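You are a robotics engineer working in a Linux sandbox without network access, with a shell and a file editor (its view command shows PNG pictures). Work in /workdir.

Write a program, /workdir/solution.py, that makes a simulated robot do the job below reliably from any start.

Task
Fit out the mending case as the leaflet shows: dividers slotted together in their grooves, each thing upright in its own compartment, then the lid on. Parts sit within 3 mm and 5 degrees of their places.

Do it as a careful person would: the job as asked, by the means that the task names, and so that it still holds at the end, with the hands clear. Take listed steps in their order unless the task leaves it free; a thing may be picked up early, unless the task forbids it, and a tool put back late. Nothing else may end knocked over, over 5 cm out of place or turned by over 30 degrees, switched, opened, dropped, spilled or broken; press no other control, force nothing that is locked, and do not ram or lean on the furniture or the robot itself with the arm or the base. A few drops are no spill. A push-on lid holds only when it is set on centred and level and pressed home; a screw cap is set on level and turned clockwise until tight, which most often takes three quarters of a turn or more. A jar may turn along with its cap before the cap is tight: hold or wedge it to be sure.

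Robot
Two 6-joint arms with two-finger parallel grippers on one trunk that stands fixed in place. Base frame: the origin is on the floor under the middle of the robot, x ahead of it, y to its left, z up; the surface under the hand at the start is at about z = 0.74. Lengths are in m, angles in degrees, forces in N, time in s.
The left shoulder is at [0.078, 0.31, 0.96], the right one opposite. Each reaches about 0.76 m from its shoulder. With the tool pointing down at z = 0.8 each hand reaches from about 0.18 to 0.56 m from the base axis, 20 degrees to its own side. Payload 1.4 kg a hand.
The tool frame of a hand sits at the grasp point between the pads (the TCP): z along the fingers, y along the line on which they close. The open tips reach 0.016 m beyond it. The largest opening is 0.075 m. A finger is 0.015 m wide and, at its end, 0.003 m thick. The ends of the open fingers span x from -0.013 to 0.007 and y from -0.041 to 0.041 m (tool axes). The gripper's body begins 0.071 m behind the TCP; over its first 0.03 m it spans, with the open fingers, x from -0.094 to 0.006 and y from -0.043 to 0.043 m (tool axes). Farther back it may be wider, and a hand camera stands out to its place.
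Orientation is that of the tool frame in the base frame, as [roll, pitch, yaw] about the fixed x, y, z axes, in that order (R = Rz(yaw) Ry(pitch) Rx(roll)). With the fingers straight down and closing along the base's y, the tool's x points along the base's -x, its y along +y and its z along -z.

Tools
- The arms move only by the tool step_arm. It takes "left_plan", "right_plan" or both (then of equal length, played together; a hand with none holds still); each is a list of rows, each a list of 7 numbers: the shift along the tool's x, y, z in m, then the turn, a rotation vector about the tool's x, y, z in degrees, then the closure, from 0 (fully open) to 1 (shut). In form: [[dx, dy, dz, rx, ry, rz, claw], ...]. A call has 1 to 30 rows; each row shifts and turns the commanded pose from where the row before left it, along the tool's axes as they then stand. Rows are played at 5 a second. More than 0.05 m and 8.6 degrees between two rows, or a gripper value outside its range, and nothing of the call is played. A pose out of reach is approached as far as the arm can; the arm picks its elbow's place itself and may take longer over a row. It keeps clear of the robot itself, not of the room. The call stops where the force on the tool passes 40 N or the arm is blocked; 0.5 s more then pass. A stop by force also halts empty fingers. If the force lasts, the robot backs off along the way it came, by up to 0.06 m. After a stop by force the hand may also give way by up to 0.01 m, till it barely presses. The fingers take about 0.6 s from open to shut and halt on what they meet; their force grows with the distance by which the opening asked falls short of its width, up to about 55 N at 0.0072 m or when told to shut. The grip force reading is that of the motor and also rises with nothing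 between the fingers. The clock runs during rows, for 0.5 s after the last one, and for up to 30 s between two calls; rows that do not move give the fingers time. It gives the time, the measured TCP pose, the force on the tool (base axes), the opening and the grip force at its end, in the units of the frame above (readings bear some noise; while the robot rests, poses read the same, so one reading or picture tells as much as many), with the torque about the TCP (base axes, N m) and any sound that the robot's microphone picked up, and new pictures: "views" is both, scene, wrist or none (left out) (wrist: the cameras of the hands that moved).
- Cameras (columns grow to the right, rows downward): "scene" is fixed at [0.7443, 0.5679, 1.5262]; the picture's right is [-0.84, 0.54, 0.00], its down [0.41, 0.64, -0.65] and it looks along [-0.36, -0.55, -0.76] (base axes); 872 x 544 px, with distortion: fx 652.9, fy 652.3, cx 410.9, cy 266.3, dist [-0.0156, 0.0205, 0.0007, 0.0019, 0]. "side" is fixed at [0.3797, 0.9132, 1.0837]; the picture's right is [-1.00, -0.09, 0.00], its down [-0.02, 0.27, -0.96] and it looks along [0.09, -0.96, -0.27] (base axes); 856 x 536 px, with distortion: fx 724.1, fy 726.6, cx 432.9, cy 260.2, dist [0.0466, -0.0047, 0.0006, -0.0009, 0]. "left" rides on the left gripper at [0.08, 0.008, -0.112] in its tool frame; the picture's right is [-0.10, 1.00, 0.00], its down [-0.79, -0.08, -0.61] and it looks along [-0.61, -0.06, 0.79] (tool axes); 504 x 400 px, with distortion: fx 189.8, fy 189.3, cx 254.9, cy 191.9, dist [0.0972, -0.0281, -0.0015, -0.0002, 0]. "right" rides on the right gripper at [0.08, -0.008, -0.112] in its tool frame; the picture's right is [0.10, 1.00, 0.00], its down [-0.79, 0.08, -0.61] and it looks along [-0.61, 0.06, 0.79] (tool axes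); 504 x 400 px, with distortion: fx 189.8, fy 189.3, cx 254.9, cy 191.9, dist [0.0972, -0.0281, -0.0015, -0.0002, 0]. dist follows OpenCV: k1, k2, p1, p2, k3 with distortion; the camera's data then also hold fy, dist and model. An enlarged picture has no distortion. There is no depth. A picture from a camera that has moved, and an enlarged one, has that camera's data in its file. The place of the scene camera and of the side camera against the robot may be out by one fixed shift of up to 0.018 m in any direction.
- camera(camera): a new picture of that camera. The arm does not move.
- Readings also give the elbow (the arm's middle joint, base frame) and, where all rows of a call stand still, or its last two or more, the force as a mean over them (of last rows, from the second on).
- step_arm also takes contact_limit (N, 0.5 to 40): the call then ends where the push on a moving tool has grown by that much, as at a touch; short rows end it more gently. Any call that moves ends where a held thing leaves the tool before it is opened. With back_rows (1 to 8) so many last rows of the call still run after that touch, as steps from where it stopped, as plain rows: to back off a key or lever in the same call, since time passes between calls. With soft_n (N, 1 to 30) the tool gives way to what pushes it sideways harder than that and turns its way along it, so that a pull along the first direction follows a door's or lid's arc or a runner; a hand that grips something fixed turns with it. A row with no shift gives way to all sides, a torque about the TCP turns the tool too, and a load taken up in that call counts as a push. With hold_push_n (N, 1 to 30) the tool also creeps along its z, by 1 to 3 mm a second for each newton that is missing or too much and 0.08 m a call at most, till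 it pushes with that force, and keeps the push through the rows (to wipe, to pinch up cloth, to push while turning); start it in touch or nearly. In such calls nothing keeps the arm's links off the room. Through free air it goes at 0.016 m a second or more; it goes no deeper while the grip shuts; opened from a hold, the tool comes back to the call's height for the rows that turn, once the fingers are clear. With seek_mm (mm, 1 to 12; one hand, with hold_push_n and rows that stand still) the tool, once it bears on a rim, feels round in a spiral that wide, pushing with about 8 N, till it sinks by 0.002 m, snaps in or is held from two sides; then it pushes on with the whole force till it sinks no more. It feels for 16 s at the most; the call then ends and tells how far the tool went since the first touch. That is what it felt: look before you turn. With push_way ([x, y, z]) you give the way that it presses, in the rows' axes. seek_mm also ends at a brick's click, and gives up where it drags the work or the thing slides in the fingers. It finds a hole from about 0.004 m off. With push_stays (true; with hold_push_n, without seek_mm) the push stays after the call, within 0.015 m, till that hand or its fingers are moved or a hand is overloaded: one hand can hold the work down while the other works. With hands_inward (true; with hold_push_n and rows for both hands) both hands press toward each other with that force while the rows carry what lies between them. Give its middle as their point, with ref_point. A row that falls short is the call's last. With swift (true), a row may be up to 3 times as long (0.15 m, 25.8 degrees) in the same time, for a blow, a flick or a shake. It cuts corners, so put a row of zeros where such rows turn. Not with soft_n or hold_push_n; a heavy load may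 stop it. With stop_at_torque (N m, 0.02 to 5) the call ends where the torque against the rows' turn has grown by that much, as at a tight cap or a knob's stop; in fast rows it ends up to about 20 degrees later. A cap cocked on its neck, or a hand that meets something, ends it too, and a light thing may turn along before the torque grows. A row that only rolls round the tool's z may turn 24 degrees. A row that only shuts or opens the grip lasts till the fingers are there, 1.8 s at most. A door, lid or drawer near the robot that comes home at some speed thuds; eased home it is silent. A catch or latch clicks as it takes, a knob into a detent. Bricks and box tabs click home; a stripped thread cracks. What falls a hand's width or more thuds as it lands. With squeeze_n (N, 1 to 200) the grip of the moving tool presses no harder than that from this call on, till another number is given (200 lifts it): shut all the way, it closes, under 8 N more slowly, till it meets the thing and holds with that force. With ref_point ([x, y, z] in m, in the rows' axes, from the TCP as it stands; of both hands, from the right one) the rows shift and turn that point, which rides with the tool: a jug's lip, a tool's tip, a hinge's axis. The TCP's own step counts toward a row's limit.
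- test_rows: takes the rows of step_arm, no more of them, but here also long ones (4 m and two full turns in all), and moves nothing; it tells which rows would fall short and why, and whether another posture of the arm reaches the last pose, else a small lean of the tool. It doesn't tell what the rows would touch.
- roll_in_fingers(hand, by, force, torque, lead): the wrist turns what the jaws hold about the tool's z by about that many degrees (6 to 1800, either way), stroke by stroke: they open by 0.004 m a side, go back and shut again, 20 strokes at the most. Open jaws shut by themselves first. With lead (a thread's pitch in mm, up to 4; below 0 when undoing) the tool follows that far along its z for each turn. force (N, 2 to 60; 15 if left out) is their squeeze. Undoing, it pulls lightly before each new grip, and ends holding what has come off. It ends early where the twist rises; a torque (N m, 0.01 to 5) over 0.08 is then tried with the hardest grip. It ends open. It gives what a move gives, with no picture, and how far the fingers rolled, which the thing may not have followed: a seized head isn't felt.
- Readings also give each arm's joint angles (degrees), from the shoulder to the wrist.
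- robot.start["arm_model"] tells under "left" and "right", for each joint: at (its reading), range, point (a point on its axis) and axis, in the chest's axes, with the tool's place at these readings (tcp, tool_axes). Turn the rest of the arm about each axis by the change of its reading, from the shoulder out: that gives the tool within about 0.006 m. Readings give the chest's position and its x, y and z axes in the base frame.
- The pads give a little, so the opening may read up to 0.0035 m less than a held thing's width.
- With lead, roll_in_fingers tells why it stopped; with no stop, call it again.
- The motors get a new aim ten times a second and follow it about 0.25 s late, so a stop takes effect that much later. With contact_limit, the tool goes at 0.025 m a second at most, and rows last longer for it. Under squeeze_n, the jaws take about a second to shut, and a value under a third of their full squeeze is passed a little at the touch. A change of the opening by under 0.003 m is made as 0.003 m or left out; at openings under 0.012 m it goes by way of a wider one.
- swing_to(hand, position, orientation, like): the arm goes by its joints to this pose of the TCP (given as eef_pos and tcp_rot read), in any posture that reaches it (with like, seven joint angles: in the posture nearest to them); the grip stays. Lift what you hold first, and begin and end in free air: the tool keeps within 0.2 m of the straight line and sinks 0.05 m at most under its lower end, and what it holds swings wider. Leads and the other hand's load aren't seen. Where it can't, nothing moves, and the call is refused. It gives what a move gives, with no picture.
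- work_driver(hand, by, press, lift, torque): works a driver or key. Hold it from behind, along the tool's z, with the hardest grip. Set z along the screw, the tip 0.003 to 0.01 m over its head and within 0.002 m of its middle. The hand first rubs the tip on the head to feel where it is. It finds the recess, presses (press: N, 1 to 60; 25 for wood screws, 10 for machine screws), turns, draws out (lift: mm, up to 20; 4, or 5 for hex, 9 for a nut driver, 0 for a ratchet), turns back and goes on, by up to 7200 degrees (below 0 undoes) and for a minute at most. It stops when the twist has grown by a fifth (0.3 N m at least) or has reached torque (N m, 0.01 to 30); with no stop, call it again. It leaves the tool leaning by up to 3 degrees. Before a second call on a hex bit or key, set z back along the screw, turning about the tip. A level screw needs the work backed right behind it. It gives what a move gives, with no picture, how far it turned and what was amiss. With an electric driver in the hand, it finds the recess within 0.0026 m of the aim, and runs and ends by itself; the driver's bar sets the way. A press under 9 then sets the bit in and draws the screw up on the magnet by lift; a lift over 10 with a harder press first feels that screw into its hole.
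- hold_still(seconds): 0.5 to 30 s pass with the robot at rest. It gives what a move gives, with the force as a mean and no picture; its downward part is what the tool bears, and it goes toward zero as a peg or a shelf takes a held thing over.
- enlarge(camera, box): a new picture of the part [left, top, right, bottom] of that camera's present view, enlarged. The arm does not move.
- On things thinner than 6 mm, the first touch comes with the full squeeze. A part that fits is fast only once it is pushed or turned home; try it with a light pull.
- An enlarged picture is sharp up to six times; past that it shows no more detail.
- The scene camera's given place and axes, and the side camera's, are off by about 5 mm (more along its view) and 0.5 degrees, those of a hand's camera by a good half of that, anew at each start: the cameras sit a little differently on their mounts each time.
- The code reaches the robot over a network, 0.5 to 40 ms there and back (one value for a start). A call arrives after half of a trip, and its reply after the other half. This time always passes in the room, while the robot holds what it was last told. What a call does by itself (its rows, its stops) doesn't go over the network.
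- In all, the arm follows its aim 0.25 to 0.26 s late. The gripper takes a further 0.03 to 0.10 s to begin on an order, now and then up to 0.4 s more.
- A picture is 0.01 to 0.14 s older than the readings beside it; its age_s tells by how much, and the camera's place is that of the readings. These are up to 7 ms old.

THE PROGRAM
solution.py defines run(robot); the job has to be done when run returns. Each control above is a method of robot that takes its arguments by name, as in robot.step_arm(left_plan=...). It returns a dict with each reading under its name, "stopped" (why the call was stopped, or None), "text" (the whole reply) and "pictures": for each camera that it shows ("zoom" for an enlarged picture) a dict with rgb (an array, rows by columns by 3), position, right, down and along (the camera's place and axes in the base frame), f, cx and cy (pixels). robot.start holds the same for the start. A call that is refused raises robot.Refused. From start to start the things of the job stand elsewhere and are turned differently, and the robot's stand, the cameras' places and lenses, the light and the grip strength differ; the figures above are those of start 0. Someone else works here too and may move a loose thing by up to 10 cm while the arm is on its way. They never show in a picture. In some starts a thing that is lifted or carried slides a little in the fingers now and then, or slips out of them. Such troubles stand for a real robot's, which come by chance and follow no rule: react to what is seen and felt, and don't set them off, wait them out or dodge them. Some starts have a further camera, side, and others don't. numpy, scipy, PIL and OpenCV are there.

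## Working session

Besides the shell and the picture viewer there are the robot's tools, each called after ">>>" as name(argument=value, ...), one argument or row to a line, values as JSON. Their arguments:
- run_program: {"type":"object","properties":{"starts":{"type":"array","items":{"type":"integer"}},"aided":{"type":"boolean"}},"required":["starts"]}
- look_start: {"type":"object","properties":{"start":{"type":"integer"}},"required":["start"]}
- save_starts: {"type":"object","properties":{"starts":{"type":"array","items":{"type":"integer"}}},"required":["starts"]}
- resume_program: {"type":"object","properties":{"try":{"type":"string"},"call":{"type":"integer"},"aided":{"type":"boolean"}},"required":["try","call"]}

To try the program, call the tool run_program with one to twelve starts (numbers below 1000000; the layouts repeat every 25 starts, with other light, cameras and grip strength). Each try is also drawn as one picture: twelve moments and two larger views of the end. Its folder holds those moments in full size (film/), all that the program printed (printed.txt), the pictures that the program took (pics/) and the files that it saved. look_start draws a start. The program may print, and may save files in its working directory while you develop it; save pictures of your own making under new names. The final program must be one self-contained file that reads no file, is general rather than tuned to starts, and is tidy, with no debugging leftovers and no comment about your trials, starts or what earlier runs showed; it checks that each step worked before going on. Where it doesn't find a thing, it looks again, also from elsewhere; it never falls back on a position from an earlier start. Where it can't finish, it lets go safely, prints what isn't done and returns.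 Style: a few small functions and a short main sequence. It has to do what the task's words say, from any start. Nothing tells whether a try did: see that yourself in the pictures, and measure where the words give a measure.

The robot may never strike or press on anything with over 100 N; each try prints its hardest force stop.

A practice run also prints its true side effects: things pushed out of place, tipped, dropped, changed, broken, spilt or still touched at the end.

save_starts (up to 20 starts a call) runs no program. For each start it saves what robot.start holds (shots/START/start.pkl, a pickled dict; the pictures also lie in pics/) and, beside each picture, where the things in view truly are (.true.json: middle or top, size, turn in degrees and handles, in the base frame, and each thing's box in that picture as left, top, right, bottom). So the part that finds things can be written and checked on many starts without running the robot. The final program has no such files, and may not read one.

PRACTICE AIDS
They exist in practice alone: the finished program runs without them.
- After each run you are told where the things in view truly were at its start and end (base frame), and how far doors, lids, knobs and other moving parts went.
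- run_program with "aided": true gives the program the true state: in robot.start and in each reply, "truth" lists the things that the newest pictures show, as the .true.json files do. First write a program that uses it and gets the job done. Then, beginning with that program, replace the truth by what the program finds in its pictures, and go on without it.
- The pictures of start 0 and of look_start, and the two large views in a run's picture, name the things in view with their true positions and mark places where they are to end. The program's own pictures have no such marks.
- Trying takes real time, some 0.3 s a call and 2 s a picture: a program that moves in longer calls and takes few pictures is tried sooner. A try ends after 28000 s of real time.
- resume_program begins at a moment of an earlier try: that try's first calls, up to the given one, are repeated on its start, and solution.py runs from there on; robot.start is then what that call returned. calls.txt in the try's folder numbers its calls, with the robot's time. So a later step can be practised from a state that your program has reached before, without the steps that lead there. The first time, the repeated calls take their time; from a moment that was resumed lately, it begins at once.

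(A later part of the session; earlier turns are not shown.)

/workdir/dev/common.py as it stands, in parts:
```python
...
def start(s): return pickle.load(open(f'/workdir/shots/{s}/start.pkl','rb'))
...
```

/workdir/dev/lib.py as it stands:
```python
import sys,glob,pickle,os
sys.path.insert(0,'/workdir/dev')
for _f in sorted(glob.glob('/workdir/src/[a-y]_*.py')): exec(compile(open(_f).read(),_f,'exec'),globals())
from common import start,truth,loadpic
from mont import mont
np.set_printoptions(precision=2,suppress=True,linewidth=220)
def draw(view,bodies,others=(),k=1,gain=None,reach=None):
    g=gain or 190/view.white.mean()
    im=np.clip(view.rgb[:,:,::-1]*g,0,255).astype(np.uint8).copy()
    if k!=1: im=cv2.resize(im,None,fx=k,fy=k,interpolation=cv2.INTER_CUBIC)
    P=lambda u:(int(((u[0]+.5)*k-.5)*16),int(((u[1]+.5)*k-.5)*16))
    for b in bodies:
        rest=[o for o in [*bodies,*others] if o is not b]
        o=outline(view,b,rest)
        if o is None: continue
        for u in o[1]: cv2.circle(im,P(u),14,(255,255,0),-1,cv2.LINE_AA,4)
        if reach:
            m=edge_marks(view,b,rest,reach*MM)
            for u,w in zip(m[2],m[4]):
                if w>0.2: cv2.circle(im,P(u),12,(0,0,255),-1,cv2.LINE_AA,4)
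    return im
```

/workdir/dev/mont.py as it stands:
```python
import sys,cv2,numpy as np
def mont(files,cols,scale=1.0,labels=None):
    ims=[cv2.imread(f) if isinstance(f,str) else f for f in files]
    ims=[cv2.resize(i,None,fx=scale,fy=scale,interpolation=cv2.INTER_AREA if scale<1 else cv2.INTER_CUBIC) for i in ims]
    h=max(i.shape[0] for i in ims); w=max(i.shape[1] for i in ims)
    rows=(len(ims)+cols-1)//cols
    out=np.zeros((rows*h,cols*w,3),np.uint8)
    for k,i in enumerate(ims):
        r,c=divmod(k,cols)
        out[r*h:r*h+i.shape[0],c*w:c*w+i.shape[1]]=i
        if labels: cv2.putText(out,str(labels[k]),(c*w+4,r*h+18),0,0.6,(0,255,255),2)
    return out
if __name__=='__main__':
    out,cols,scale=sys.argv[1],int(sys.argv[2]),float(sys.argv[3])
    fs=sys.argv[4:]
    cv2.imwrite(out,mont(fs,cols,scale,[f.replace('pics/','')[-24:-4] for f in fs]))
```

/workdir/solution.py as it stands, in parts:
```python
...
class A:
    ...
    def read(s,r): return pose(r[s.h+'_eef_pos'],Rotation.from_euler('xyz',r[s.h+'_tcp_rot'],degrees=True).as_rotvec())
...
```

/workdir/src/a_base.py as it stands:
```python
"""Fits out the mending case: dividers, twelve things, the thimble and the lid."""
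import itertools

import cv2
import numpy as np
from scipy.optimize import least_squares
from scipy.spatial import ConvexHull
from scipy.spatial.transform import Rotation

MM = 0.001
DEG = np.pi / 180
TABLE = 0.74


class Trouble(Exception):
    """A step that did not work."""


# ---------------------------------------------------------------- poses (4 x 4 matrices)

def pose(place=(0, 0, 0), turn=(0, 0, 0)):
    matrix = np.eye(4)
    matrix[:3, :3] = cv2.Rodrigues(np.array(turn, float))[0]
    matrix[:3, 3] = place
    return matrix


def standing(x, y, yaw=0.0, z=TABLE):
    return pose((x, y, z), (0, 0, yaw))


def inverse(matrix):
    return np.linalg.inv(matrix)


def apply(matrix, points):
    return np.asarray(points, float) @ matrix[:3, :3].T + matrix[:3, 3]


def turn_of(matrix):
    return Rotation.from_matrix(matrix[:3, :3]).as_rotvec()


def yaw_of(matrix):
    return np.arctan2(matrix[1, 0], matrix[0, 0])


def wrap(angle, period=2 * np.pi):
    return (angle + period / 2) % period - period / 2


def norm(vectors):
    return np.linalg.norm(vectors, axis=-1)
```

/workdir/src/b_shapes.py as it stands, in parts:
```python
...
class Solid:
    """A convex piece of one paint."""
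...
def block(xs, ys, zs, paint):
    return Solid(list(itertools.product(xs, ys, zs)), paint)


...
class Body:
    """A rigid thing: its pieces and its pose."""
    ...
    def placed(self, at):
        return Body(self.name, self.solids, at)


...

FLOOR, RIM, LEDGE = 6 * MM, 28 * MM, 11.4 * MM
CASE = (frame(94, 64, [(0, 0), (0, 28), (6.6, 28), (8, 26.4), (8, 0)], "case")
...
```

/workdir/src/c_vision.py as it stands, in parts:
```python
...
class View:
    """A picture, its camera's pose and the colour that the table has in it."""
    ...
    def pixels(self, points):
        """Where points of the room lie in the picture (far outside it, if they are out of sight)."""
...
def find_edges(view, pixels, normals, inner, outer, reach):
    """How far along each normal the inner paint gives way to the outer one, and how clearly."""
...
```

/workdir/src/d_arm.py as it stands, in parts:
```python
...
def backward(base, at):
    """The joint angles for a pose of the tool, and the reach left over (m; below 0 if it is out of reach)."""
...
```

>>> run_program(
  starts=[0,2,10,12,19,21],
  aided=true,
)

```text
start 0: the program ran to its end; ended at 114 s after 107 calls; force stops 0; side effects: none; picture: runs/010_start0/film.png
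truly, at the start (base frame, m): mending case middle [0.512, 0.07, 0.754], turned -91.0 degrees; long divider middle [0.53, -0.133, 0.757], turned 162.0 degrees; long divider middle [0.507, -0.2, 0.757], turned 162.0 degrees; short divider middle [0.541, -0.1, 0.757], turned 162.0 degrees; short divider middle [0.518, -0.166, 0.757], turned 162.0 degrees; short divider middle [0.496, -0.233, 0.757], turned 162.0 degrees; grey darning wool middle [0.65, 0.055, 0.761], turned -8.0 degrees; brown darning wool middle [0.271, 0.381, 0.761], turned -58.0 degrees; blue darning wool middle [0.323, -0.127, 0.761], turned -7.0 degrees; black darning wool middle [0.644, 0.172, 0.761], turned -137.0 degrees; red button tube middle [0.406, 0.357, 0.762], turned 26.0 degrees; white button tube middle [0.355, 0.288, 0.762], turned -164.0 degrees; green button tube middle [0.31, 0.13, 0.762], turned 34.0 degrees; purple needle case middle [0.372, 0.112, 0.763], turned 162.0 degrees; orange pin pot middle [0.377, 0.172, 0.758], turned 10.0 degrees; yellow beeswax block middle [0.317, -0.004, 0.757], turned 121.0 degrees
truly, at the end (base frame, m): mending case middle [0.512, 0.07, 0.754], turned -91.0 degrees; long divider middle [0.53, -0.133, 0.757], turned 162.0 degrees; long divider middle [0.507, -0.2, 0.757], turned 162.0 degrees; short divider middle [0.541, -0.1, 0.757], turned 162.0 degrees; short divider middle [0.518, -0.166, 0.757], turned 162.0 degrees; short divider middle [0.496, -0.233, 0.757], turned 162.0 degrees; grey darning wool middle [0.65, 0.055, 0.761], turned -8.0 degrees; brown darning wool middle [0.271, 0.381, 0.761], turned -58.0 degrees; blue darning wool middle [0.323, -0.127, 0.761], turned -7.0 degrees; black darning wool middle [0.644, 0.172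, 0.761], turned -137.0 degrees; red button tube middle [0.406, 0.357, 0.762], turned 26.0 degrees; white button tube middle [0.355, 0.288, 0.762], turned -164.0 degrees; green button tube middle [0.31, 0.13, 0.762], turned 34.0 degrees; purple needle case middle [0.372, 0.112, 0.763], turned 162.0 degrees; orange pin pot middle [0.377, 0.172, 0.758], turned 10.0 degrees; yellow beeswax block middle [0.317, -0.004, 0.757], turned 121.0 degrees

start 2: the program ran to its end; ended at 114 s after 107 calls; force stops 0; side effects: none; picture: runs/010_start2/film.png
truly, at the start (base frame, m): mending case middle [0.574, 0.173, 0.754], turned 93.0 degrees; long divider middle [0.593, -0.02, 0.757], turned -167.0 degrees; long divider middle [0.609, -0.088, 0.757], turned -167.0 degrees; short divider middle [0.586, 0.014, 0.757], turned -167.0 degrees; short divider middle [0.601, -0.054, 0.757], turned -167.0 degrees; short divider middle [0.617, -0.122, 0.757], turned -167.0 degrees; grey darning wool middle [0.363, 0.469, 0.761], turned 166.0 degrees; brown darning wool middle [0.422, 0.176, 0.761], turned -122.0 degrees; blue darning wool middle [0.446, 0.23, 0.761], turned 170.0 degrees; black darning wool middle [0.445, 0.113, 0.761], turned 122.0 degrees; red button tube middle [0.341, -0.037, 0.762], turned 63.0 degrees; white button tube middle [0.472, 0.485, 0.762], turned 127.0 degrees; green button tube middle [0.469, -0.082, 0.762], turned -67.0 degrees; purple needle case middle [0.375, 0.24, 0.763], turned 132.0 degrees; orange pin pot middle [0.719, 0.205, 0.758], turned 6.0 degrees; yellow beeswax block middle [0.45, 0.279, 0.757], turned -175.0 degrees
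truly, at the end (base frame, m): mending case middle [0.574, 0.173, 0.754], turned 93.0 degrees; long divider middle [0.593, -0.02, 0.757], turned -167.0 degrees; long divider middle [0.609, -0.088, 0.757], turned -167.0 degrees; short divider middle [0.586, 0.014, 0.757], turned -167.0 degrees; short divider middle [0.601, -0.054, 0.757], turned -167.0 degrees; short divider middle [0.617, -0.122, 0.757], turned -167.0 degrees; grey darning wool middle [0.363, 0.469, 0.761], turned 166.0 degrees; brown darning wool middle [0.422, 0.176, 0.761], turned -122.0 degrees; blue darning wool middle [0.446, 0.23, 0.761], turned 170.0 degrees; black darning wool middle [0.445, 0.113, 0.761], turned 122.0 degrees; red button tube middle [0.341, -0.037, 0.762], turned 63.0 degrees; white button tube middle [0.472, 0.485, 0.762], turned 127.0 degrees; green button tube middle [0.469, -0.082, 0.762], turned -67.0 degrees; purple needle case middle [0.375, 0.24, 0.763], turned 132.0 degrees; orange pin pot middle [0.719, 0.205, 0.758], turned 6.0 degrees; yellow beeswax block middle [0.45, 0.279, 0.757], turned -175.0 degrees

start 10: the program ran to its end; ended at 48 s after 22 calls; force stops 0; side effects: none; picture: runs/010_start10/film.png
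truly, at the start (base frame, m): mending case middle [0.645, 0.175, 0.754], turned -90.0 degrees; long divider middle [0.631, -0.021, 0.757], turned -150.0 degrees; long divider middle [0.666, -0.082, 0.757], turned -150.0 degrees; short divider middle [0.613, 0.009, 0.757], turned -150.0 degrees; short divider middle [0.648, -0.051, 0.757], turned -150.0 degrees; short divider middle [0.684, -0.112, 0.757], turned -150.0 degrees; grey darning wool middle [0.484, 0.487, 0.761], turned -54.0 degrees; brown darning wool middle [0.409, 0.169, 0.761], turned 101.0 degrees; blue darning wool middle [0.44, 0.067, 0.761], turned 61.0 degrees; black darning wool middle [0.533, -0.158, 0.761], turned 176.0 degrees; red button tube middle [0.439, -0.111, 0.762], turned -34.0 degrees; white button tube middle [0.462, 0.134, 0.762], turned 159.0 degrees; green button tube middle [0.468, 0.323, 0.762], turned -94.0 degrees; purple needle case middle [0.439, -0.036, 0.763], turned 140.0 degrees; orange pin pot middle [0.484, 0.232, 0.758], turned 106.0 degrees; yellow beeswax block middle [0.411, 0.367, 0.758], turned -112.0 degrees
truly, at the end (base frame, m): mending case middle [0.645, 0.175, 0.754], turned -90.0 degrees; long divider middle [0.631, -0.021, 0.757], turned -150.0 degrees; long divider middle [0.666, -0.082, 0.757], turned -150.0 degrees; short divider middle [0.613, 0.009, 0.757], turned -150.0 degrees; short divider middle [0.648, -0.051, 0.757], turned -150.0 degrees; short divider middle [0.684, -0.112, 0.757], turned -150.0 degrees; grey darning wool middle [0.484, 0.487, 0.761], turned -54.0 degrees; brown darning wool middle [0.409, 0.169, 0.761], turned 101.0 degrees; blue darning wool middle [0.44, 0.067, 0.761], turned 61.0 degrees; black darning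 wool middle [0.533, -0.158, 0.761], turned 176.0 degrees; red button tube middle [0.439, -0.111, 0.762], turned -34.0 degrees; white button tube middle [0.462, 0.134, 0.762], turned 159.0 degrees; green button tube middle [0.468, 0.323, 0.762], turned -94.0 degrees; purple needle case middle [0.439, -0.036, 0.763], turned 140.0 degrees; orange pin pot middle [0.484, 0.232, 0.758], turned 106.0 degrees; yellow beeswax block middle [0.411, 0.367, 0.758], turned -112.0 degrees

start 12: the program ran to its end; ended at 49 s after 23 calls; force stops 0; side effects: none; picture: runs/010_start12/film.png
truly, at the start (base frame, m): mending case middle [0.56, 0.13, 0.754], turned -92.0 degrees; long divider middle [0.564, -0.104, 0.757], turned -177.0 degrees; long divider middle [0.568, -0.174, 0.757], turned -177.0 degrees; short divider middle [0.562, -0.07, 0.757], turned -177.0 degrees; short divider middle [0.566, -0.139, 0.757], turned -177.0 degrees; short divider middle [0.57, -0.209, 0.757], turned -177.0 degrees; grey darning wool middle [0.407, 0.282, 0.761], turned 107.0 degrees; brown darning wool middle [0.307, 0.313, 0.761], turned 11.0 degrees; blue darning wool middle [0.353, 0.08, 0.761], turned 163.0 degrees; black darning wool middle [0.292, 0.112, 0.761], turned -159.0 degrees; red button tube middle [0.442, 0.004, 0.762], turned -103.0 degrees; white button tube middle [0.342, 0.245, 0.762], turned 119.0 degrees; green button tube middle [0.433, 0.089, 0.762], turned 15.0 degrees; purple needle case middle [0.393, -0.035, 0.763], turned -27.0 degrees; orange pin pot middle [0.322, -0.011, 0.758], turned 70.0 degrees; yellow beeswax block middle [0.345, 0.446, 0.757], turned -81.0 degrees
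truly, at the end (base frame, m): mending case middle [0.56, 0.13, 0.754], turned -92.0 degrees; long divider middle [0.564, -0.104, 0.757], turned -177.0 degrees; long divider middle [0.568, -0.174, 0.757], turned -177.0 degrees; short divider middle [0.562, -0.07, 0.757], turned -177.0 degrees; short divider middle [0.566, -0.139, 0.757], turned -177.0 degrees; short divider middle [0.57, -0.209, 0.757], turned -177.0 degrees; grey darning wool middle [0.407, 0.282, 0.761], turned 107.0 degrees; brown darning wool middle [0.307, 0.313, 0.761], turned 11.0 degrees; blue darning wool middle [0.353, 0.08, 0.761], turned 163.0 degrees; black darning wool middle [0.292, 0.112, 0.761], turned -159.0 degrees; red button tube middle [0.442, 0.004, 0.762], turned -103.0 degrees; white button tube middle [0.342, 0.245, 0.762], turned 119.0 degrees; green button tube middle [0.433, 0.089, 0.762], turned 15.0 degrees; purple needle case middle [0.393, -0.035, 0.763], turned -27.0 degrees; orange pin pot middle [0.322, -0.011, 0.758], turned 70.0 degrees; yellow beeswax block middle [0.345, 0.446, 0.757], turned -81.0 degrees

start 19: the program ran to its end; ended at 49 s after 23 calls; force stops 0; side effects: none; picture: runs/010_start19/film.png
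truly, at the start (base frame, m): mending case middle [0.651, 0.034, 0.754], turned -87.0 degrees; long divider middle [0.693, -0.173, 0.757], turned -169.0 degrees; long divider middle [0.705, -0.242, 0.757], turned -169.0 degrees; short divider middle [0.686, -0.139, 0.757], turned -169.0 degrees; short divider middle [0.699, -0.207, 0.757], turned -169.0 degrees; short divider middle [0.712, -0.276, 0.757], turned -169.0 degrees; grey darning wool middle [0.464, 0.035, 0.761], turned 152.0 degrees; brown darning wool middle [0.493, 0.294, 0.761], turned -17.0 degrees; blue darning wool middle [0.508, 0.1, 0.761], turned -14.0 degrees; black darning wool middle [0.453, -0.085, 0.761], turned -177.0 degrees; red button tube middle [0.372, 0.013, 0.762], turned -134.0 degrees; white button tube middle [0.458, 0.219, 0.762], turned 19.0 degrees; green button tube middle [0.426, -0.316, 0.762], turned 3.0 degrees; purple needle case middle [0.43, -0.217, 0.763], turned -94.0 degrees; orange pin pot middle [0.405, 0.088, 0.758], turned 158.0 degrees; yellow beeswax block middle [0.47, 0.362, 0.757], turned -42.0 degrees
truly, at the end (base frame, m): mending case middle [0.651, 0.034, 0.754], turned -87.0 degrees; long divider middle [0.693, -0.173, 0.757], turned -169.0 degrees; long divider middle [0.705, -0.242, 0.757], turned -169.0 degrees; short divider middle [0.686, -0.139, 0.757], turned -169.0 degrees; short divider middle [0.699, -0.207, 0.757], turned -169.0 degrees; short divider middle [0.712, -0.276, 0.757], turned -169.0 degrees; grey darning wool middle [0.464, 0.035, 0.761], turned 152.0 degrees; brown darning wool middle [0.493, 0.294, 0.761], turned -17.0 degrees; blue darning wool middle [0.508, 0.1, 0.761], turned -14.0 degrees; black darning wool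 middle [0.453, -0.085, 0.761], turned -177.0 degrees; red button tube middle [0.372, 0.013, 0.762], turned -134.0 degrees; white button tube middle [0.458, 0.219, 0.762], turned 19.0 degrees; green button tube middle [0.426, -0.316, 0.762], turned 3.0 degrees; purple needle case middle [0.43, -0.217, 0.763], turned -94.0 degrees; orange pin pot middle [0.405, 0.088, 0.758], turned 158.0 degrees; yellow beeswax block middle [0.47, 0.362, 0.757], turned -42.0 degrees

start 21: the program ran to its end; ended at 52 s after 23 calls; force stops 0; side effects: none; picture: runs/010_start21/film.png
truly, at the start (base frame, m): mending case middle [0.565, 0.09, 0.754], turned -8.0 degrees; long divider middle [0.581, -0.1, 0.757], turned -170.0 degrees; long divider middle [0.593, -0.169, 0.757], turned -170.0 degrees; short divider middle [0.575, -0.066, 0.757], turned -170.0 degrees; short divider middle [0.587, -0.135, 0.757], turned -170.0 degrees; short divider middle [0.6, -0.204, 0.757], turned -170.0 degrees; grey darning wool middle [0.395, 0.349, 0.761], turned -174.0 degrees; brown darning wool middle [0.387, 0.015, 0.761], turned -148.0 degrees; blue darning wool middle [0.386, -0.246, 0.761], turned -11.0 degrees; black darning wool middle [0.323, -0.079, 0.761], turned -108.0 degrees; red button tube middle [0.326, 0.356, 0.762], turned 166.0 degrees; white button tube middle [0.341, 0.307, 0.762], turned 74.0 degrees; green button tube middle [0.379, 0.077, 0.762], turned -20.0 degrees; purple needle case middle [0.451, -0.184, 0.763], turned 44.0 degrees; orange pin pot middle [0.396, 0.145, 0.758], turned 120.0 degrees; yellow beeswax block middle [0.314, 0.17, 0.757], turned -93.0 degrees
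truly, at the end (base frame, m): mending case middle [0.565, 0.09, 0.754], turned -8.0 degrees; long divider middle [0.581, -0.1, 0.757], turned -170.0 degrees; long divider middle [0.593, -0.169, 0.757], turned -170.0 degrees; short divider middle [0.575, -0.066, 0.757], turned -170.0 degrees; short divider middle [0.587, -0.135, 0.757], turned -170.0 degrees; short divider middle [0.6, -0.204, 0.757], turned -170.0 degrees; grey darning wool middle [0.395, 0.349, 0.761], turned -174.0 degrees; brown darning wool middle [0.387, 0.015, 0.761], turned -148.0 degrees; blue darning wool middle [0.386, -0.246, 0.761], turned -11.0 degrees; black darning wool middle [0.323, -0.079, 0.761], turned -108.0 degrees; red button tube middle [0.326, 0.356, 0.762], turned 166.0 degrees; white button tube middle [0.341, 0.307, 0.762], turned 74.0 degrees; green button tube middle [0.379, 0.077, 0.762], turned -20.0 degrees; purple needle case middle [0.451, -0.184, 0.763], turned 44.0 degrees; orange pin pot middle [0.396, 0.145, 0.758], turned 120.0 degrees; yellow beeswax block middle [0.314, 0.17, 0.757], turned -93.0 degrees
```

```bash
cd /workdir && dev/py - <<'EOF'
from lib import *
for s,h in((0,'right'),(2,'left')):
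    rec=pickle.load(open(f'runs/010_start{s}/rec.pkl','rb'))[h];b=np.array([0.06,0.3 if h=='left' else -0.3,0.96])
    prev=None;print(s,h)
    for i,(tag,aim,rd) in enumerate(rec):
        qa,qr=backward(b,aim)[0]/DEG,backward(b,rd)[0]/DEG
        if prev is not None and (s==0 or tag in('cal','s8','s2')): print('%-6s'%tag,'dq',' '.join('%6.2f'%v for v in qa-prev),'| err',' '.join('%5.2f'%v for v in qr-qa),'| mm',' '.join('%4.1f'%v for v in (rd-aim)[:3,3]*1000))
        prev=qa
EOF
```

```text
0 right
survey dq  38.94  17.95 -26.33   8.38   0.00   4.57 | err -0.10 -0.47  0.50 -0.33 -0.10  0.10 | mm -0.8 -0.2  0.4
survey dq  12.67  16.69 -25.30 -10.95   4.30  11.93 | err -0.00 -0.27  0.12  0.23 -0.09  0.10 | mm -1.4  0.0  1.3
survey dq  23.32  -1.62   2.82  18.35  -4.30  24.06 | err -0.06  0.08  0.21 -0.44  0.12 -0.16 | mm  1.3 -0.1 -1.6
cal    dq   3.31  19.34 -14.64 -29.70  -0.00 -35.99 | err -0.22 -0.08 -0.24  0.33  0.22  0.26 | mm  1.4 -2.1  1.7
cal    dq  -7.51   3.09  -6.49   9.04 -23.37 -48.47 | err  0.10 -0.00 -0.38  0.10  0.23  0.20 | mm  0.6  0.8  1.8
cal    dq  15.02   0.00   0.00   0.00  46.75  96.94 | err -0.25 -0.92  1.15 -0.78 -0.45 -0.52 | mm  0.7 -1.2  2.8
cal    dq  -7.51 -50.18  60.20 -25.66 -23.37 -48.47 | err -0.00  0.15  0.01 -0.46  0.08 -0.16 | mm  1.6  0.8 -0.3
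cal    dq  -2.69  47.26 -55.97  20.43  -9.38 -20.75 | err  0.13  0.15 -0.99  0.94  0.31  0.10 | mm -0.3  0.2  3.0
big    dq  -1.52 -16.94  33.76 -14.43  23.45  53.25 | err -0.05  0.45 -0.44  0.15 -0.33 -0.19 | mm  0.5  0.9 -1.5
s20    dq   1.22   3.42  -7.44   4.31   0.43   1.18 | err -0.20 -0.36  0.07 -0.08 -0.35 -0.27 | mm  0.8 -0.5  2.5
s20    dq  -0.00  -0.87  -3.13   4.00  -0.00  -0.00 | err -0.28  0.56 -0.37  0.27 -0.42 -0.32 | mm  0.6 -1.3 -3.1
s20    dq   2.22  -0.54  -1.07   2.16   0.77   2.15 | err -0.23  0.57 -0.40  0.27 -0.45 -0.37 | mm  0.5 -0.7 -2.9
s20    dq   0.00   0.74   3.34  -4.08  -0.00   0.00 | err -0.29 -0.18 -0.44  0.18 -0.41 -0.29 | mm  2.1 -0.2  3.5
s20    dq   0.94  -2.94   7.43  -4.25   0.32   0.92 | err -0.25  0.74 -0.60  0.51 -0.33 -0.24 | mm  0.5 -1.2 -3.4
s20    dq  -0.00  -1.06  -2.91   3.97  -0.00   0.00 | err -0.30  0.45 -0.25  0.17 -0.35 -0.26 | mm  0.8 -1.4 -2.6
s20    dq   0.96  -4.22   6.72  -2.25   0.32   0.94 | err -0.25  0.45 -0.59  0.43 -0.45 -0.33 | mm  0.9 -0.3 -0.9
s20    dq   0.00   1.21   2.78  -3.99   0.00   0.00 | err -0.17 -0.31 -0.43  0.44 -0.37 -0.23 | mm  0.9  0.3  4.1
s8     dq   0.10  -1.67   2.76  -1.07   0.03   0.10 | err -0.30  0.55 -0.41  0.63 -0.51 -0.34 | mm -0.4 -1.8 -2.7
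s8     dq   0.00  -0.54  -1.05   1.59  -0.00   0.00 | err -0.32  0.20  0.13 -0.05 -0.48 -0.39 | mm  0.1 -1.7 -2.2
s8     dq  -0.98   0.66  -0.73  -0.20  -0.33  -0.96 | err  0.02 -0.44  0.16  0.13 -0.19 -0.11 | mm -1.0  0.0  2.3
s8     dq   0.00   0.54   1.04  -1.58   0.00  -0.00 | err  0.02 -0.41 -0.30  0.44 -0.17 -0.05 | mm -0.0  0.8  4.1
s8     dq  -0.59  -1.49   2.21  -0.86  -0.20  -0.58 | err -0.01  0.37 -0.02  0.26 -0.04 -0.03 | mm -1.3 -1.0 -2.9
s8     dq   0.00  -0.56  -1.04   1.60   0.00  -0.00 | err -0.00  0.40  0.03  0.06 -0.03  0.04 | mm -0.9 -0.6 -3.2
s8     dq  -0.80  -1.14   1.98  -1.05  -0.27  -0.78 | err -0.02  0.32 -0.30  0.24  0.01 -0.04 | mm  0.2 -0.1 -1.0
s8     dq   0.00   0.58   1.02  -1.60   0.00   0.00 | err -0.02 -0.20 -0.36  0.41 -0.03 -0.05 | mm  0.5  0.3  2.9
s4     dq   0.16   0.68  -1.35   0.71   0.06   0.16 | err -0.04 -0.30  0.15  0.06  0.04 -0.06 | mm -0.2 -0.8  1.4
s4     dq   0.00  -0.29  -0.51   0.80  -0.00  -0.00 | err -0.12  0.01 -0.21  0.17 -0.04 -0.11 | mm  0.8 -0.5  0.8
s4     dq  -0.46  -0.16  -0.26   0.31  -0.16  -0.44 | err  0.03  0.12  0.11 -0.11 -0.00 -0.03 | mm -0.4 -0.1 -1.4
s4     dq   0.00   0.28   0.52  -0.80   0.00   0.00 | err -0.00 -0.16 -0.28  0.21  0.03 -0.06 | mm  0.8  0.4  2.4
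s4     dq   0.10   0.46   0.20  -0.64   0.03   0.09 | err -0.12 -0.14 -0.60  0.57 -0.06 -0.15 | mm  1.4  0.1  3.6
s4     dq   0.00  -0.29  -0.50   0.80   0.00  -0.00 | err -0.01  0.08 -0.09  0.05  0.04 -0.09 | mm  0.3 -0.1 -0.1
s4     dq   0.13   0.57  -0.03  -0.50   0.05   0.13 | err -0.14 -0.21 -0.26  0.41 -0.08 -0.23 | mm  0.6 -0.8  2.5
s4     dq   0.00   0.30   0.49  -0.79   0.00  -0.00 | err -0.08 -0.14 -0.47  0.48 -0.00 -0.20 | mm  1.1 -0.1  3.0
s2     dq   0.26  -0.08   0.02   0.13   0.09   0.25 | err -0.26 -0.06 -0.51  0.33 -0.15 -0.39 | mm  2.2 -0.6  2.6
s2     dq   0.00  -0.15  -0.24   0.40   0.00   0.00 | err -0.25  0.02 -0.17  0.15 -0.18 -0.32 | mm  1.1 -1.2  0.5
s2     dq  -0.09  -0.30   0.06   0.22  -0.03  -0.08 | err -0.13  0.33 -0.37  0.18 -0.15 -0.27 | mm  0.9 -0.2 -0.8
s2     dq  -0.00   0.15   0.25  -0.40   0.00   0.00 | err -0.15  0.17 -0.35  0.36 -0.12 -0.18 | mm  0.6 -0.6  0.2
s2     dq  -0.00   0.44  -0.45   0.01  -0.00  -0.00 | err -0.11 -0.25 -0.02  0.36 -0.05 -0.17 | mm -0.3 -1.3  1.6
s2     dq   0.00  -0.15  -0.25   0.40   0.00   0.00 | err -0.15 -0.04 -0.27  0.24 -0.09 -0.24 | mm  1.0 -0.6  1.4
s2     dq  -0.10   0.40  -0.58   0.15  -0.03  -0.10 | err -0.10 -0.22 -0.25  0.30 -0.06 -0.13 | mm  0.8 -0.3  2.6
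s2     dq   0.00   0.15   0.25  -0.39   0.00   0.00 | err -0.01 -0.40 -0.37  0.48 -0.05 -0.09 | mm  0.6  0.4  4.4
s1     dq   0.01   0.06   0.14  -0.20   0.00   0.01 | err -0.17 -0.17 -0.58  0.50 -0.16 -0.22 | mm  1.7  0.0  3.7
s1     dq  -0.00  -0.07  -0.12   0.20  -0.00  -0.00 | err -0.10 -0.10 -0.48  0.41 -0.06 -0.13 | mm  1.3  0.1  2.8
s1     dq   0.06  -0.01  -0.19   0.22   0.02   0.06 | err -0.14 -0.08 -0.26  0.16 -0.07 -0.17 | mm  1.2 -0.3  1.7
s1     dq   0.00   0.07   0.12  -0.20  -0.00   0.00 | err -0.16 -0.17 -0.43  0.41 -0.08 -0.19 | mm  1.3 -0.4  3.0
s1     dq  -0.08   0.17  -0.18  -0.01  -0.03  -0.08 | err  0.03 -0.28 -0.11  0.22 -0.05 -0.11 | mm -0.1  0.3  2.4
s1     dq   0.00  -0.07  -0.12   0.20   0.00   0.00 | err -0.06 -0.21  0.01  0.04 -0.05 -0.10 | mm  0.3 -0.3  1.5
s1     dq  -0.00   0.08   0.11  -0.19  -0.00  -0.00 | err -0.07 -0.27 -0.10  0.20 -0.05 -0.11 | mm  0.4 -0.3  2.3
s1     dq  -0.00   0.07   0.12  -0.20  -0.00   0.00 | err -0.12 -0.16 -0.42  0.43 -0.03 -0.06 | mm  1.2 -0.2  2.9
still  dq   0.00   0.00  -0.00   0.00   0.00  -0.00 | err -0.12 -0.16 -0.43  0.44 -0.03 -0.06 | mm  1.2 -0.2  3.0
still  dq   0.00   0.00  -0.00   0.00   0.00   0.00 | err -0.12 -0.16 -0.43  0.44 -0.03 -0.06 | mm  1.2 -0.2  3.0
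park   dq -77.11 -30.01  22.52  27.63 -15.14 -40.03 | err  0.08  0.15 -0.22 -0.13 -0.02  0.01 | mm  1.5 -0.7  0.1
2 left
cal    dq  12.39  32.84 -42.41  -5.43   0.00  26.27 | err -0.26 -0.11 -0.26  0.07 -0.44 -0.14 | mm  0.5 -1.3  2.2
cal    dq  -3.67  -0.42   5.24  -3.33 -14.88 -46.90 | err  0.24 -0.50  0.44 -0.20  0.38  0.22 | mm -0.1  1.2  2.2
cal    dq   7.34   0.00   0.00   0.00  29.76  93.80 | err -0.22 -0.44  0.40 -0.17 -0.18  0.04 | mm -0.6 -1.3  1.8
cal    dq  -3.67 -56.34  65.21 -30.35 -14.88 -46.90 | err  0.17  0.19 -0.05  0.17  0.15  0.07 | mm -0.2  0.7 -1.1
cal    dq  -2.10  48.72 -44.21   7.13  -9.15 -20.21 | err  0.24 -0.29  0.70 -1.00  0.13  0.15 | mm  1.5  1.5 -0.2
s8     dq  -1.07  -0.43   0.73  -0.04  -0.38  -1.03 | err  0.05 -0.15 -0.08 -0.16  0.20  0.05 | mm  1.0 -1.0  1.6
s8     dq   0.00  -0.60  -1.02   1.62   0.00   0.00 | err  0.01  0.31  0.38 -0.18  0.16 -0.03 | mm -1.7  0.8 -4.0
s8     dq   0.18   1.70  -2.28   0.54   0.06   0.17 | err -0.07 -0.45  0.33 -0.50  0.17 -0.08 | mm  0.2 -1.5  2.0
s8     dq   0.00   0.59   1.02  -1.61  -0.00  -0.00 | err -0.06 -0.43  0.12 -0.03  0.13 -0.15 | mm -0.3 -0.9  2.5
s8     dq  -1.04   0.56  -1.09   0.78  -0.36  -1.00 | err  0.04 -0.41  0.54 -0.32  0.09 -0.00 | mm -0.8  0.7  0.5
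s8     dq   0.00  -0.58  -1.03   1.61  -0.00   0.00 | err  0.11  0.06  0.65 -0.44  0.16  0.12 | mm -1.3  1.5 -3.4
s8     dq  -0.91   1.05  -1.45   0.64  -0.31  -0.88 | err  0.02 -0.86  0.91 -0.67  0.14  0.09 | mm -0.9  0.4  2.3
s8     dq   0.00   0.57   1.03  -1.60   0.00   0.00 | err  0.00 -0.39  0.18 -0.11  0.09 -0.00 | mm -0.1 -0.3  2.1
s2     dq   0.02  -0.44   0.59  -0.15   0.01   0.02 | err -0.18 -0.02  0.02  0.11 -0.14 -0.19 | mm -1.0 -0.6  0.0
s2     dq   0.00  -0.15  -0.24   0.40   0.00   0.00 | err -0.18  0.06  0.35 -0.30 -0.14 -0.19 | mm -1.2 -0.4 -1.9
s2     dq  -0.13  -0.03  -0.37   0.43  -0.04  -0.12 | err -0.08  0.15  0.51 -0.45 -0.10 -0.03 | mm -1.2  0.5 -3.2
s2     dq   0.00   0.15   0.25  -0.40  -0.00   0.00 | err -0.18 -0.01  0.20 -0.11 -0.11 -0.09 | mm -1.2 -0.5 -0.8
s2     dq   0.23   0.15   0.01  -0.22   0.08   0.22 | err -0.19 -0.18  0.30 -0.15 -0.12 -0.16 | mm -1.2 -0.6  0.0
s2     dq  -0.00  -0.15  -0.25   0.40  -0.00  -0.00 | err -0.27 -0.05  0.49 -0.40 -0.23 -0.25 | mm -1.6 -0.7 -1.7
s2     dq   0.22   0.25  -0.33   0.03   0.08   0.21 | err -0.16 -0.29  0.84 -0.40 -0.22 -0.19 | mm -2.4  0.9 -1.7
s2     dq   0.00   0.15   0.25  -0.40  -0.00   0.00 | err -0.18 -0.45  0.65 -0.33 -0.18 -0.13 | mm -1.7  0.1  0.4
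```

```bash
cd /workdir && python3 - <<'EOF'
s=open('src/b_shapes.py').read()
a=s.index('FLOOR, RIM, LEDGE')
s=s[:a]+'''@functools.lru_cache(None)
def gripper(width):
    """The hand in the tool's frame at an opening in mm: two fingers of three pieces each, then the rest."""
    cuts = [(16, -5.5, 2.6, 2.6), (-11, -35, 8.3, 5), (-52, -80, 23, 23), (-64, -94, 23, 23)]
    fingers = [Solid([(x, side * (width / 2 + y), z) for z, back, thick, thin in pair
                      for x, y in ((6.5, 0), (6.5, thick), (back, thin), (back, 0))], "hand")
               for pair in zip(cuts, cuts[1:]) for side in (1, -1)]
    return fingers + [block((-94, 8), (-46, 46), (-98, -62), "hand"), block((-76, -14), (-30, 30), (-200, -98), "hand")]


'''+s[a:]
open('src/b_shapes.py','w').write(s)
s=open('src/a_base.py').read().replace('import itertools','import functools\nimport itertools');open('src/a_base.py','w').write(s)
EOF
cat > /tmp/a.py <<'EOF'
from lib import *
ims=[]
for s,h,k in((0,'left',2),(12,'right',0)):
    L=pickle.load(open(f'runs/010_start{s}/log.pkl','rb'))
    R=[r for n,kw,r in L[1:] if h in r['pictures']];r=R[k]
    v=View(r['pictures'][h]);v.white=np.percentile(v.rgb[:200].reshape(-1,3),70,axis=0)
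    tcp=pose(r[h+'_eef_pos'],Rotation.from_euler('xyz',r[h+'_tcp_rot'],degrees=True).as_rotvec())
    b=Body('h',gripper(75),tcp)
    b2,f=fit([v],Body('h',gripper(75)[:4],tcp),[],[3,3,3,.4,.4,.4],reaches=(6,3,2),pivot=(0.08,0,-0.112));print(f,(inverse(tcp)@b2.at)[:3,3]*1000,turn_of(inverse(tcp)@b2.at)/DEG)
    v.rgb=255*(v.rgb/255)**0.6;v.white=np.full(3,200.)
    ims.append(draw(v,[b.placed(b2.at)],k=4)[140*4:340*4,70*4:440*4])
cv2.imwrite('view/m.png',np.vstack(ims))
EOF
dev/py /tmp/a.py
```

```text
0.35135135135135137 [-2.26  1.53 -1.09] [ 0.05 -0.23 -0.16]
0.2543859649122807 [ 2.33 -0.52 -2.74] [ 0.11  0.   -0.03]
```

View /workdir/view/m.png

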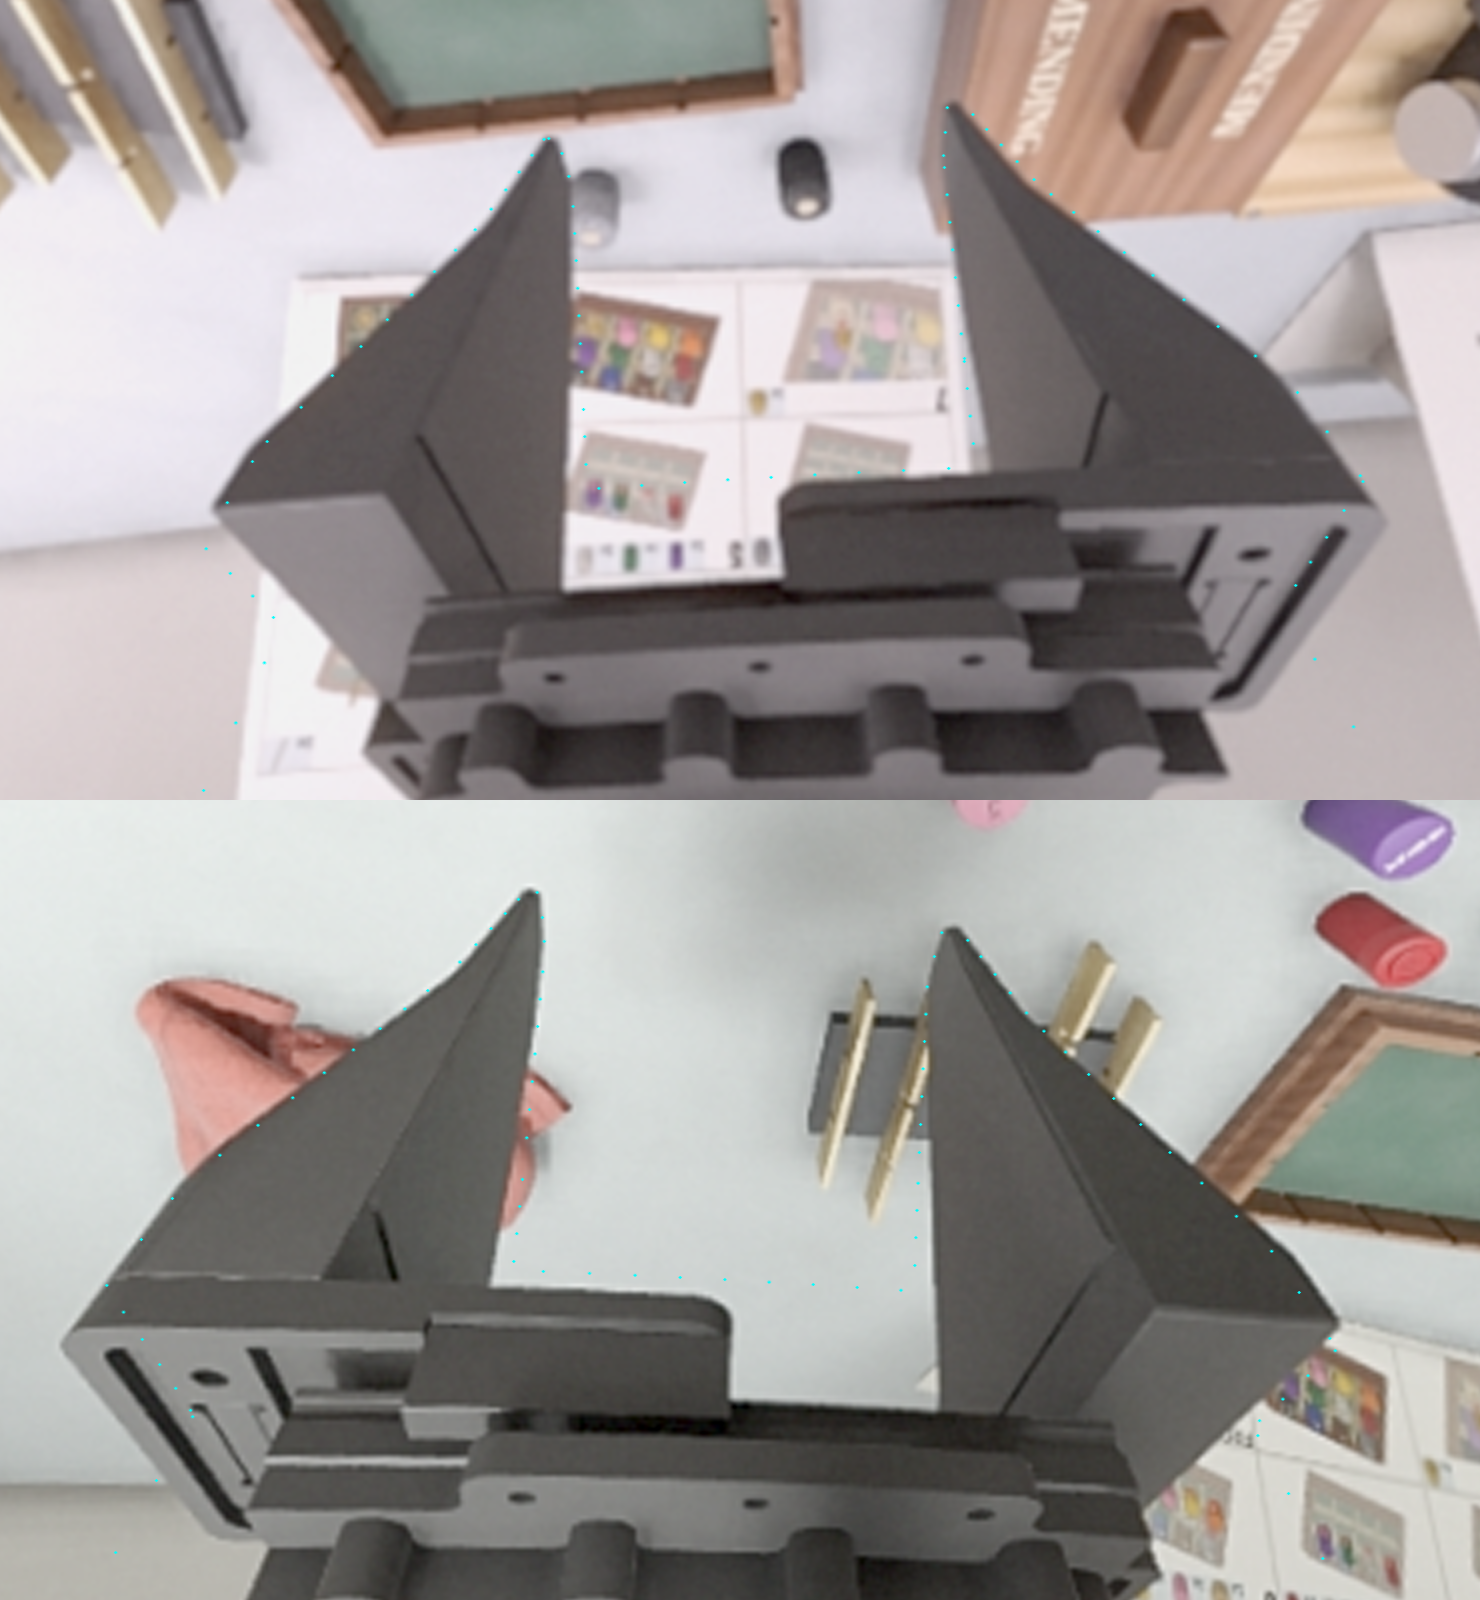

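```bash
cd /workdir && cat > /tmp/a.py <<'EOF'
from lib import *
from scipy.sparse import lil_matrix
def white(v):
    top=v.rgb[:200].reshape(-1,3);g=top.mean(1)+1;sat=(top.max(1)-top.min(1))/g
    return np.median(top[(sat<0.25)&(g>np.percentile(g,60))],0)
# polyline corners: outer (6.5,thick,z), inner(back,inner,z)
x0=np.array([2.6,8.3,22,-11, -5.5,-35,-72, 0,0.3,1.0, 16.])
def lines(x,w):
    out=[]
    for s in(1,-1):
        O=[(6.5,s*(w/2+x[0]),x[10]),(6.5,s*(w/2+x[1]),x[3]),(6.5,s*(w/2+x[2]),-48)]
        I=[(x[4],s*(w/2+x[7]),x[10]),(x[5],s*(w/2+x[8]),x[3]),(x[6],s*(w/2+x[9]),-48)]
        T=[(6.5,s*(w/2+x[7]),x[10]),O[0]]
        t=np.linspace(.08,.92,8)[:,None]
        for k,(a,b) in enumerate(((O[0],O[1]),(O[1],O[2]),(I[0],I[1]),(I[1],I[2]))): out.append(np.array(a)+t*(np.array(b)-a))
    return np.array(out)*MM
S=[]
for s in range(40):
    st=start(s)
    for h in('left','right'):
        v=View(st['pictures'][h]);v.white=white(v)
        tcp=pose(st[h+'_eef_pos'],Rotation.from_euler('xyz',st[h+'_tcp_rot'],degrees=True).as_rotvec())
        v.at=inverse(tcp)@v.at;S.append((v,v.at.copy()))
print(np.mean([c[:3,3] for v,c in S[::2]],0)*1000,np.std([c[:3,3] for v,c in S[::2]],0)*1000)
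x=x0.copy();Z=np.zeros((len(S),6));sl=np.array([2.5*MM]*3+[.3*DEG]*3)
for reach in(8,4,2,2):
    M=[]
    for (v,c),z in zip(S,Z):
        v.at=c@pose(*(z*sl).reshape(2,3));px=v.pixels(lines(x,75));t=np.gradient(px,axis=1);n=t[...,::-1]*(1,-1);n/=norm(n)[...,None]
        mid=np.repeat(px.reshape(2,-1,2).mean(1),4,0)[:,None];n*=np.sign(((px-mid)*n).sum(-1))[...,None]
        px=px.reshape(-1,2);n=n.reshape(-1,2)
        o,cl=find_edges(v,px,n,np.full(len(px),'hand'),np.full(len(px),'table'),reach);M.append((px+n*o[:,None],n,cl>0.2))
    for it in range(3):
        H=np.eye(11)/9;g=(x-x0)/9;keep=[]
        for i,((v,c),(seen,n,ok)) in enumerate(zip(S,M)):
            def r(x,z):
                v.at=c@pose(*(z*sl).reshape(2,3));return ((v.pixels(lines(x,75).reshape(-1,3))-seen)*n).sum(1)[ok]/0.4
            e=r(x,Z[i]);w=1/(1+(e/(reach/1.5))**2)**2
            A=np.column_stack([r(x+1e-3*a,Z[i])-e for a in np.eye(11)])/1e-3;B=np.column_stack([r(x,Z[i]+1e-3*a)-e for a in np.eye(6)])/1e-3
            D=np.linalg.inv(B.T@(B*w[:,None])+np.eye(6));C=A.T@(B*w[:,None]);gb=B.T@(w*e)+Z[i]
            H+=A.T@(A*w[:,None])-C@D@C.T;g=g+A.T@(w*e)-C@D@gb;keep.append((D,C,gb,np.median(np.abs(e))*.4,ok.mean()))
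        H[10,10]+=1e4;H[7,7]+=1e4;dx=-np.linalg.solve(H,g);x+=dx
        for i,(D,C,gb,_,_) in enumerate(keep): Z[i]-=D@(gb+C.T@dx)
    print(x,np.median([k[3:] for k in keep],0))
P=np.array([(c@pose(*(z*sl).reshape(2,3)))[:3,3]-c[:3,3] for (v,c),z in zip(S,Z)])*1000
for k in(0,1): print(P[k::2].mean(0),P[k::2].std(0),Z[k::2,3:].mean(0)*.3,Z[k::2,3:].std(0)*.3)
print(np.sqrt(np.diag(keep[3][0]))*np.array([2.5]*3+[.3]*3))
EOF
dev/py /tmp/a.py
```

```text
[  80.06    7.85 -111.17] [0.15 0.21 0.18]
[  2.49   7.42  22.93 -10.81  -5.97 -31.01 -67.01  -0.     1.27   4.27  16.  ] [0.15 0.75]
[  2.59   7.4   23.01 -10.85  -5.37 -29.23 -66.95  -0.     0.88   4.41  16.  ] [0.09 0.73]
[  2.55   7.39  22.94 -11.    -5.16 -28.85 -67.26  -0.     0.79   4.52  16.  ] [0.08 0.73]
[  2.56   7.41  22.93 -11.03  -5.02 -28.84 -67.41  -0.01   0.79   4.58  16.  ] [0.08 0.73]
[-0.05  0.11  0.67] [2.27 1.54 2.16] [0.02 0.07 0.01] [0.13 0.09 0.15]
[ 0.15  0.12 -0.58] [3.2  1.72 3.77] [-0.02  0.09  0.06] [0.15 0.1  0.17]
[0.72 0.54 0.37 0.24 0.25 0.17]
```

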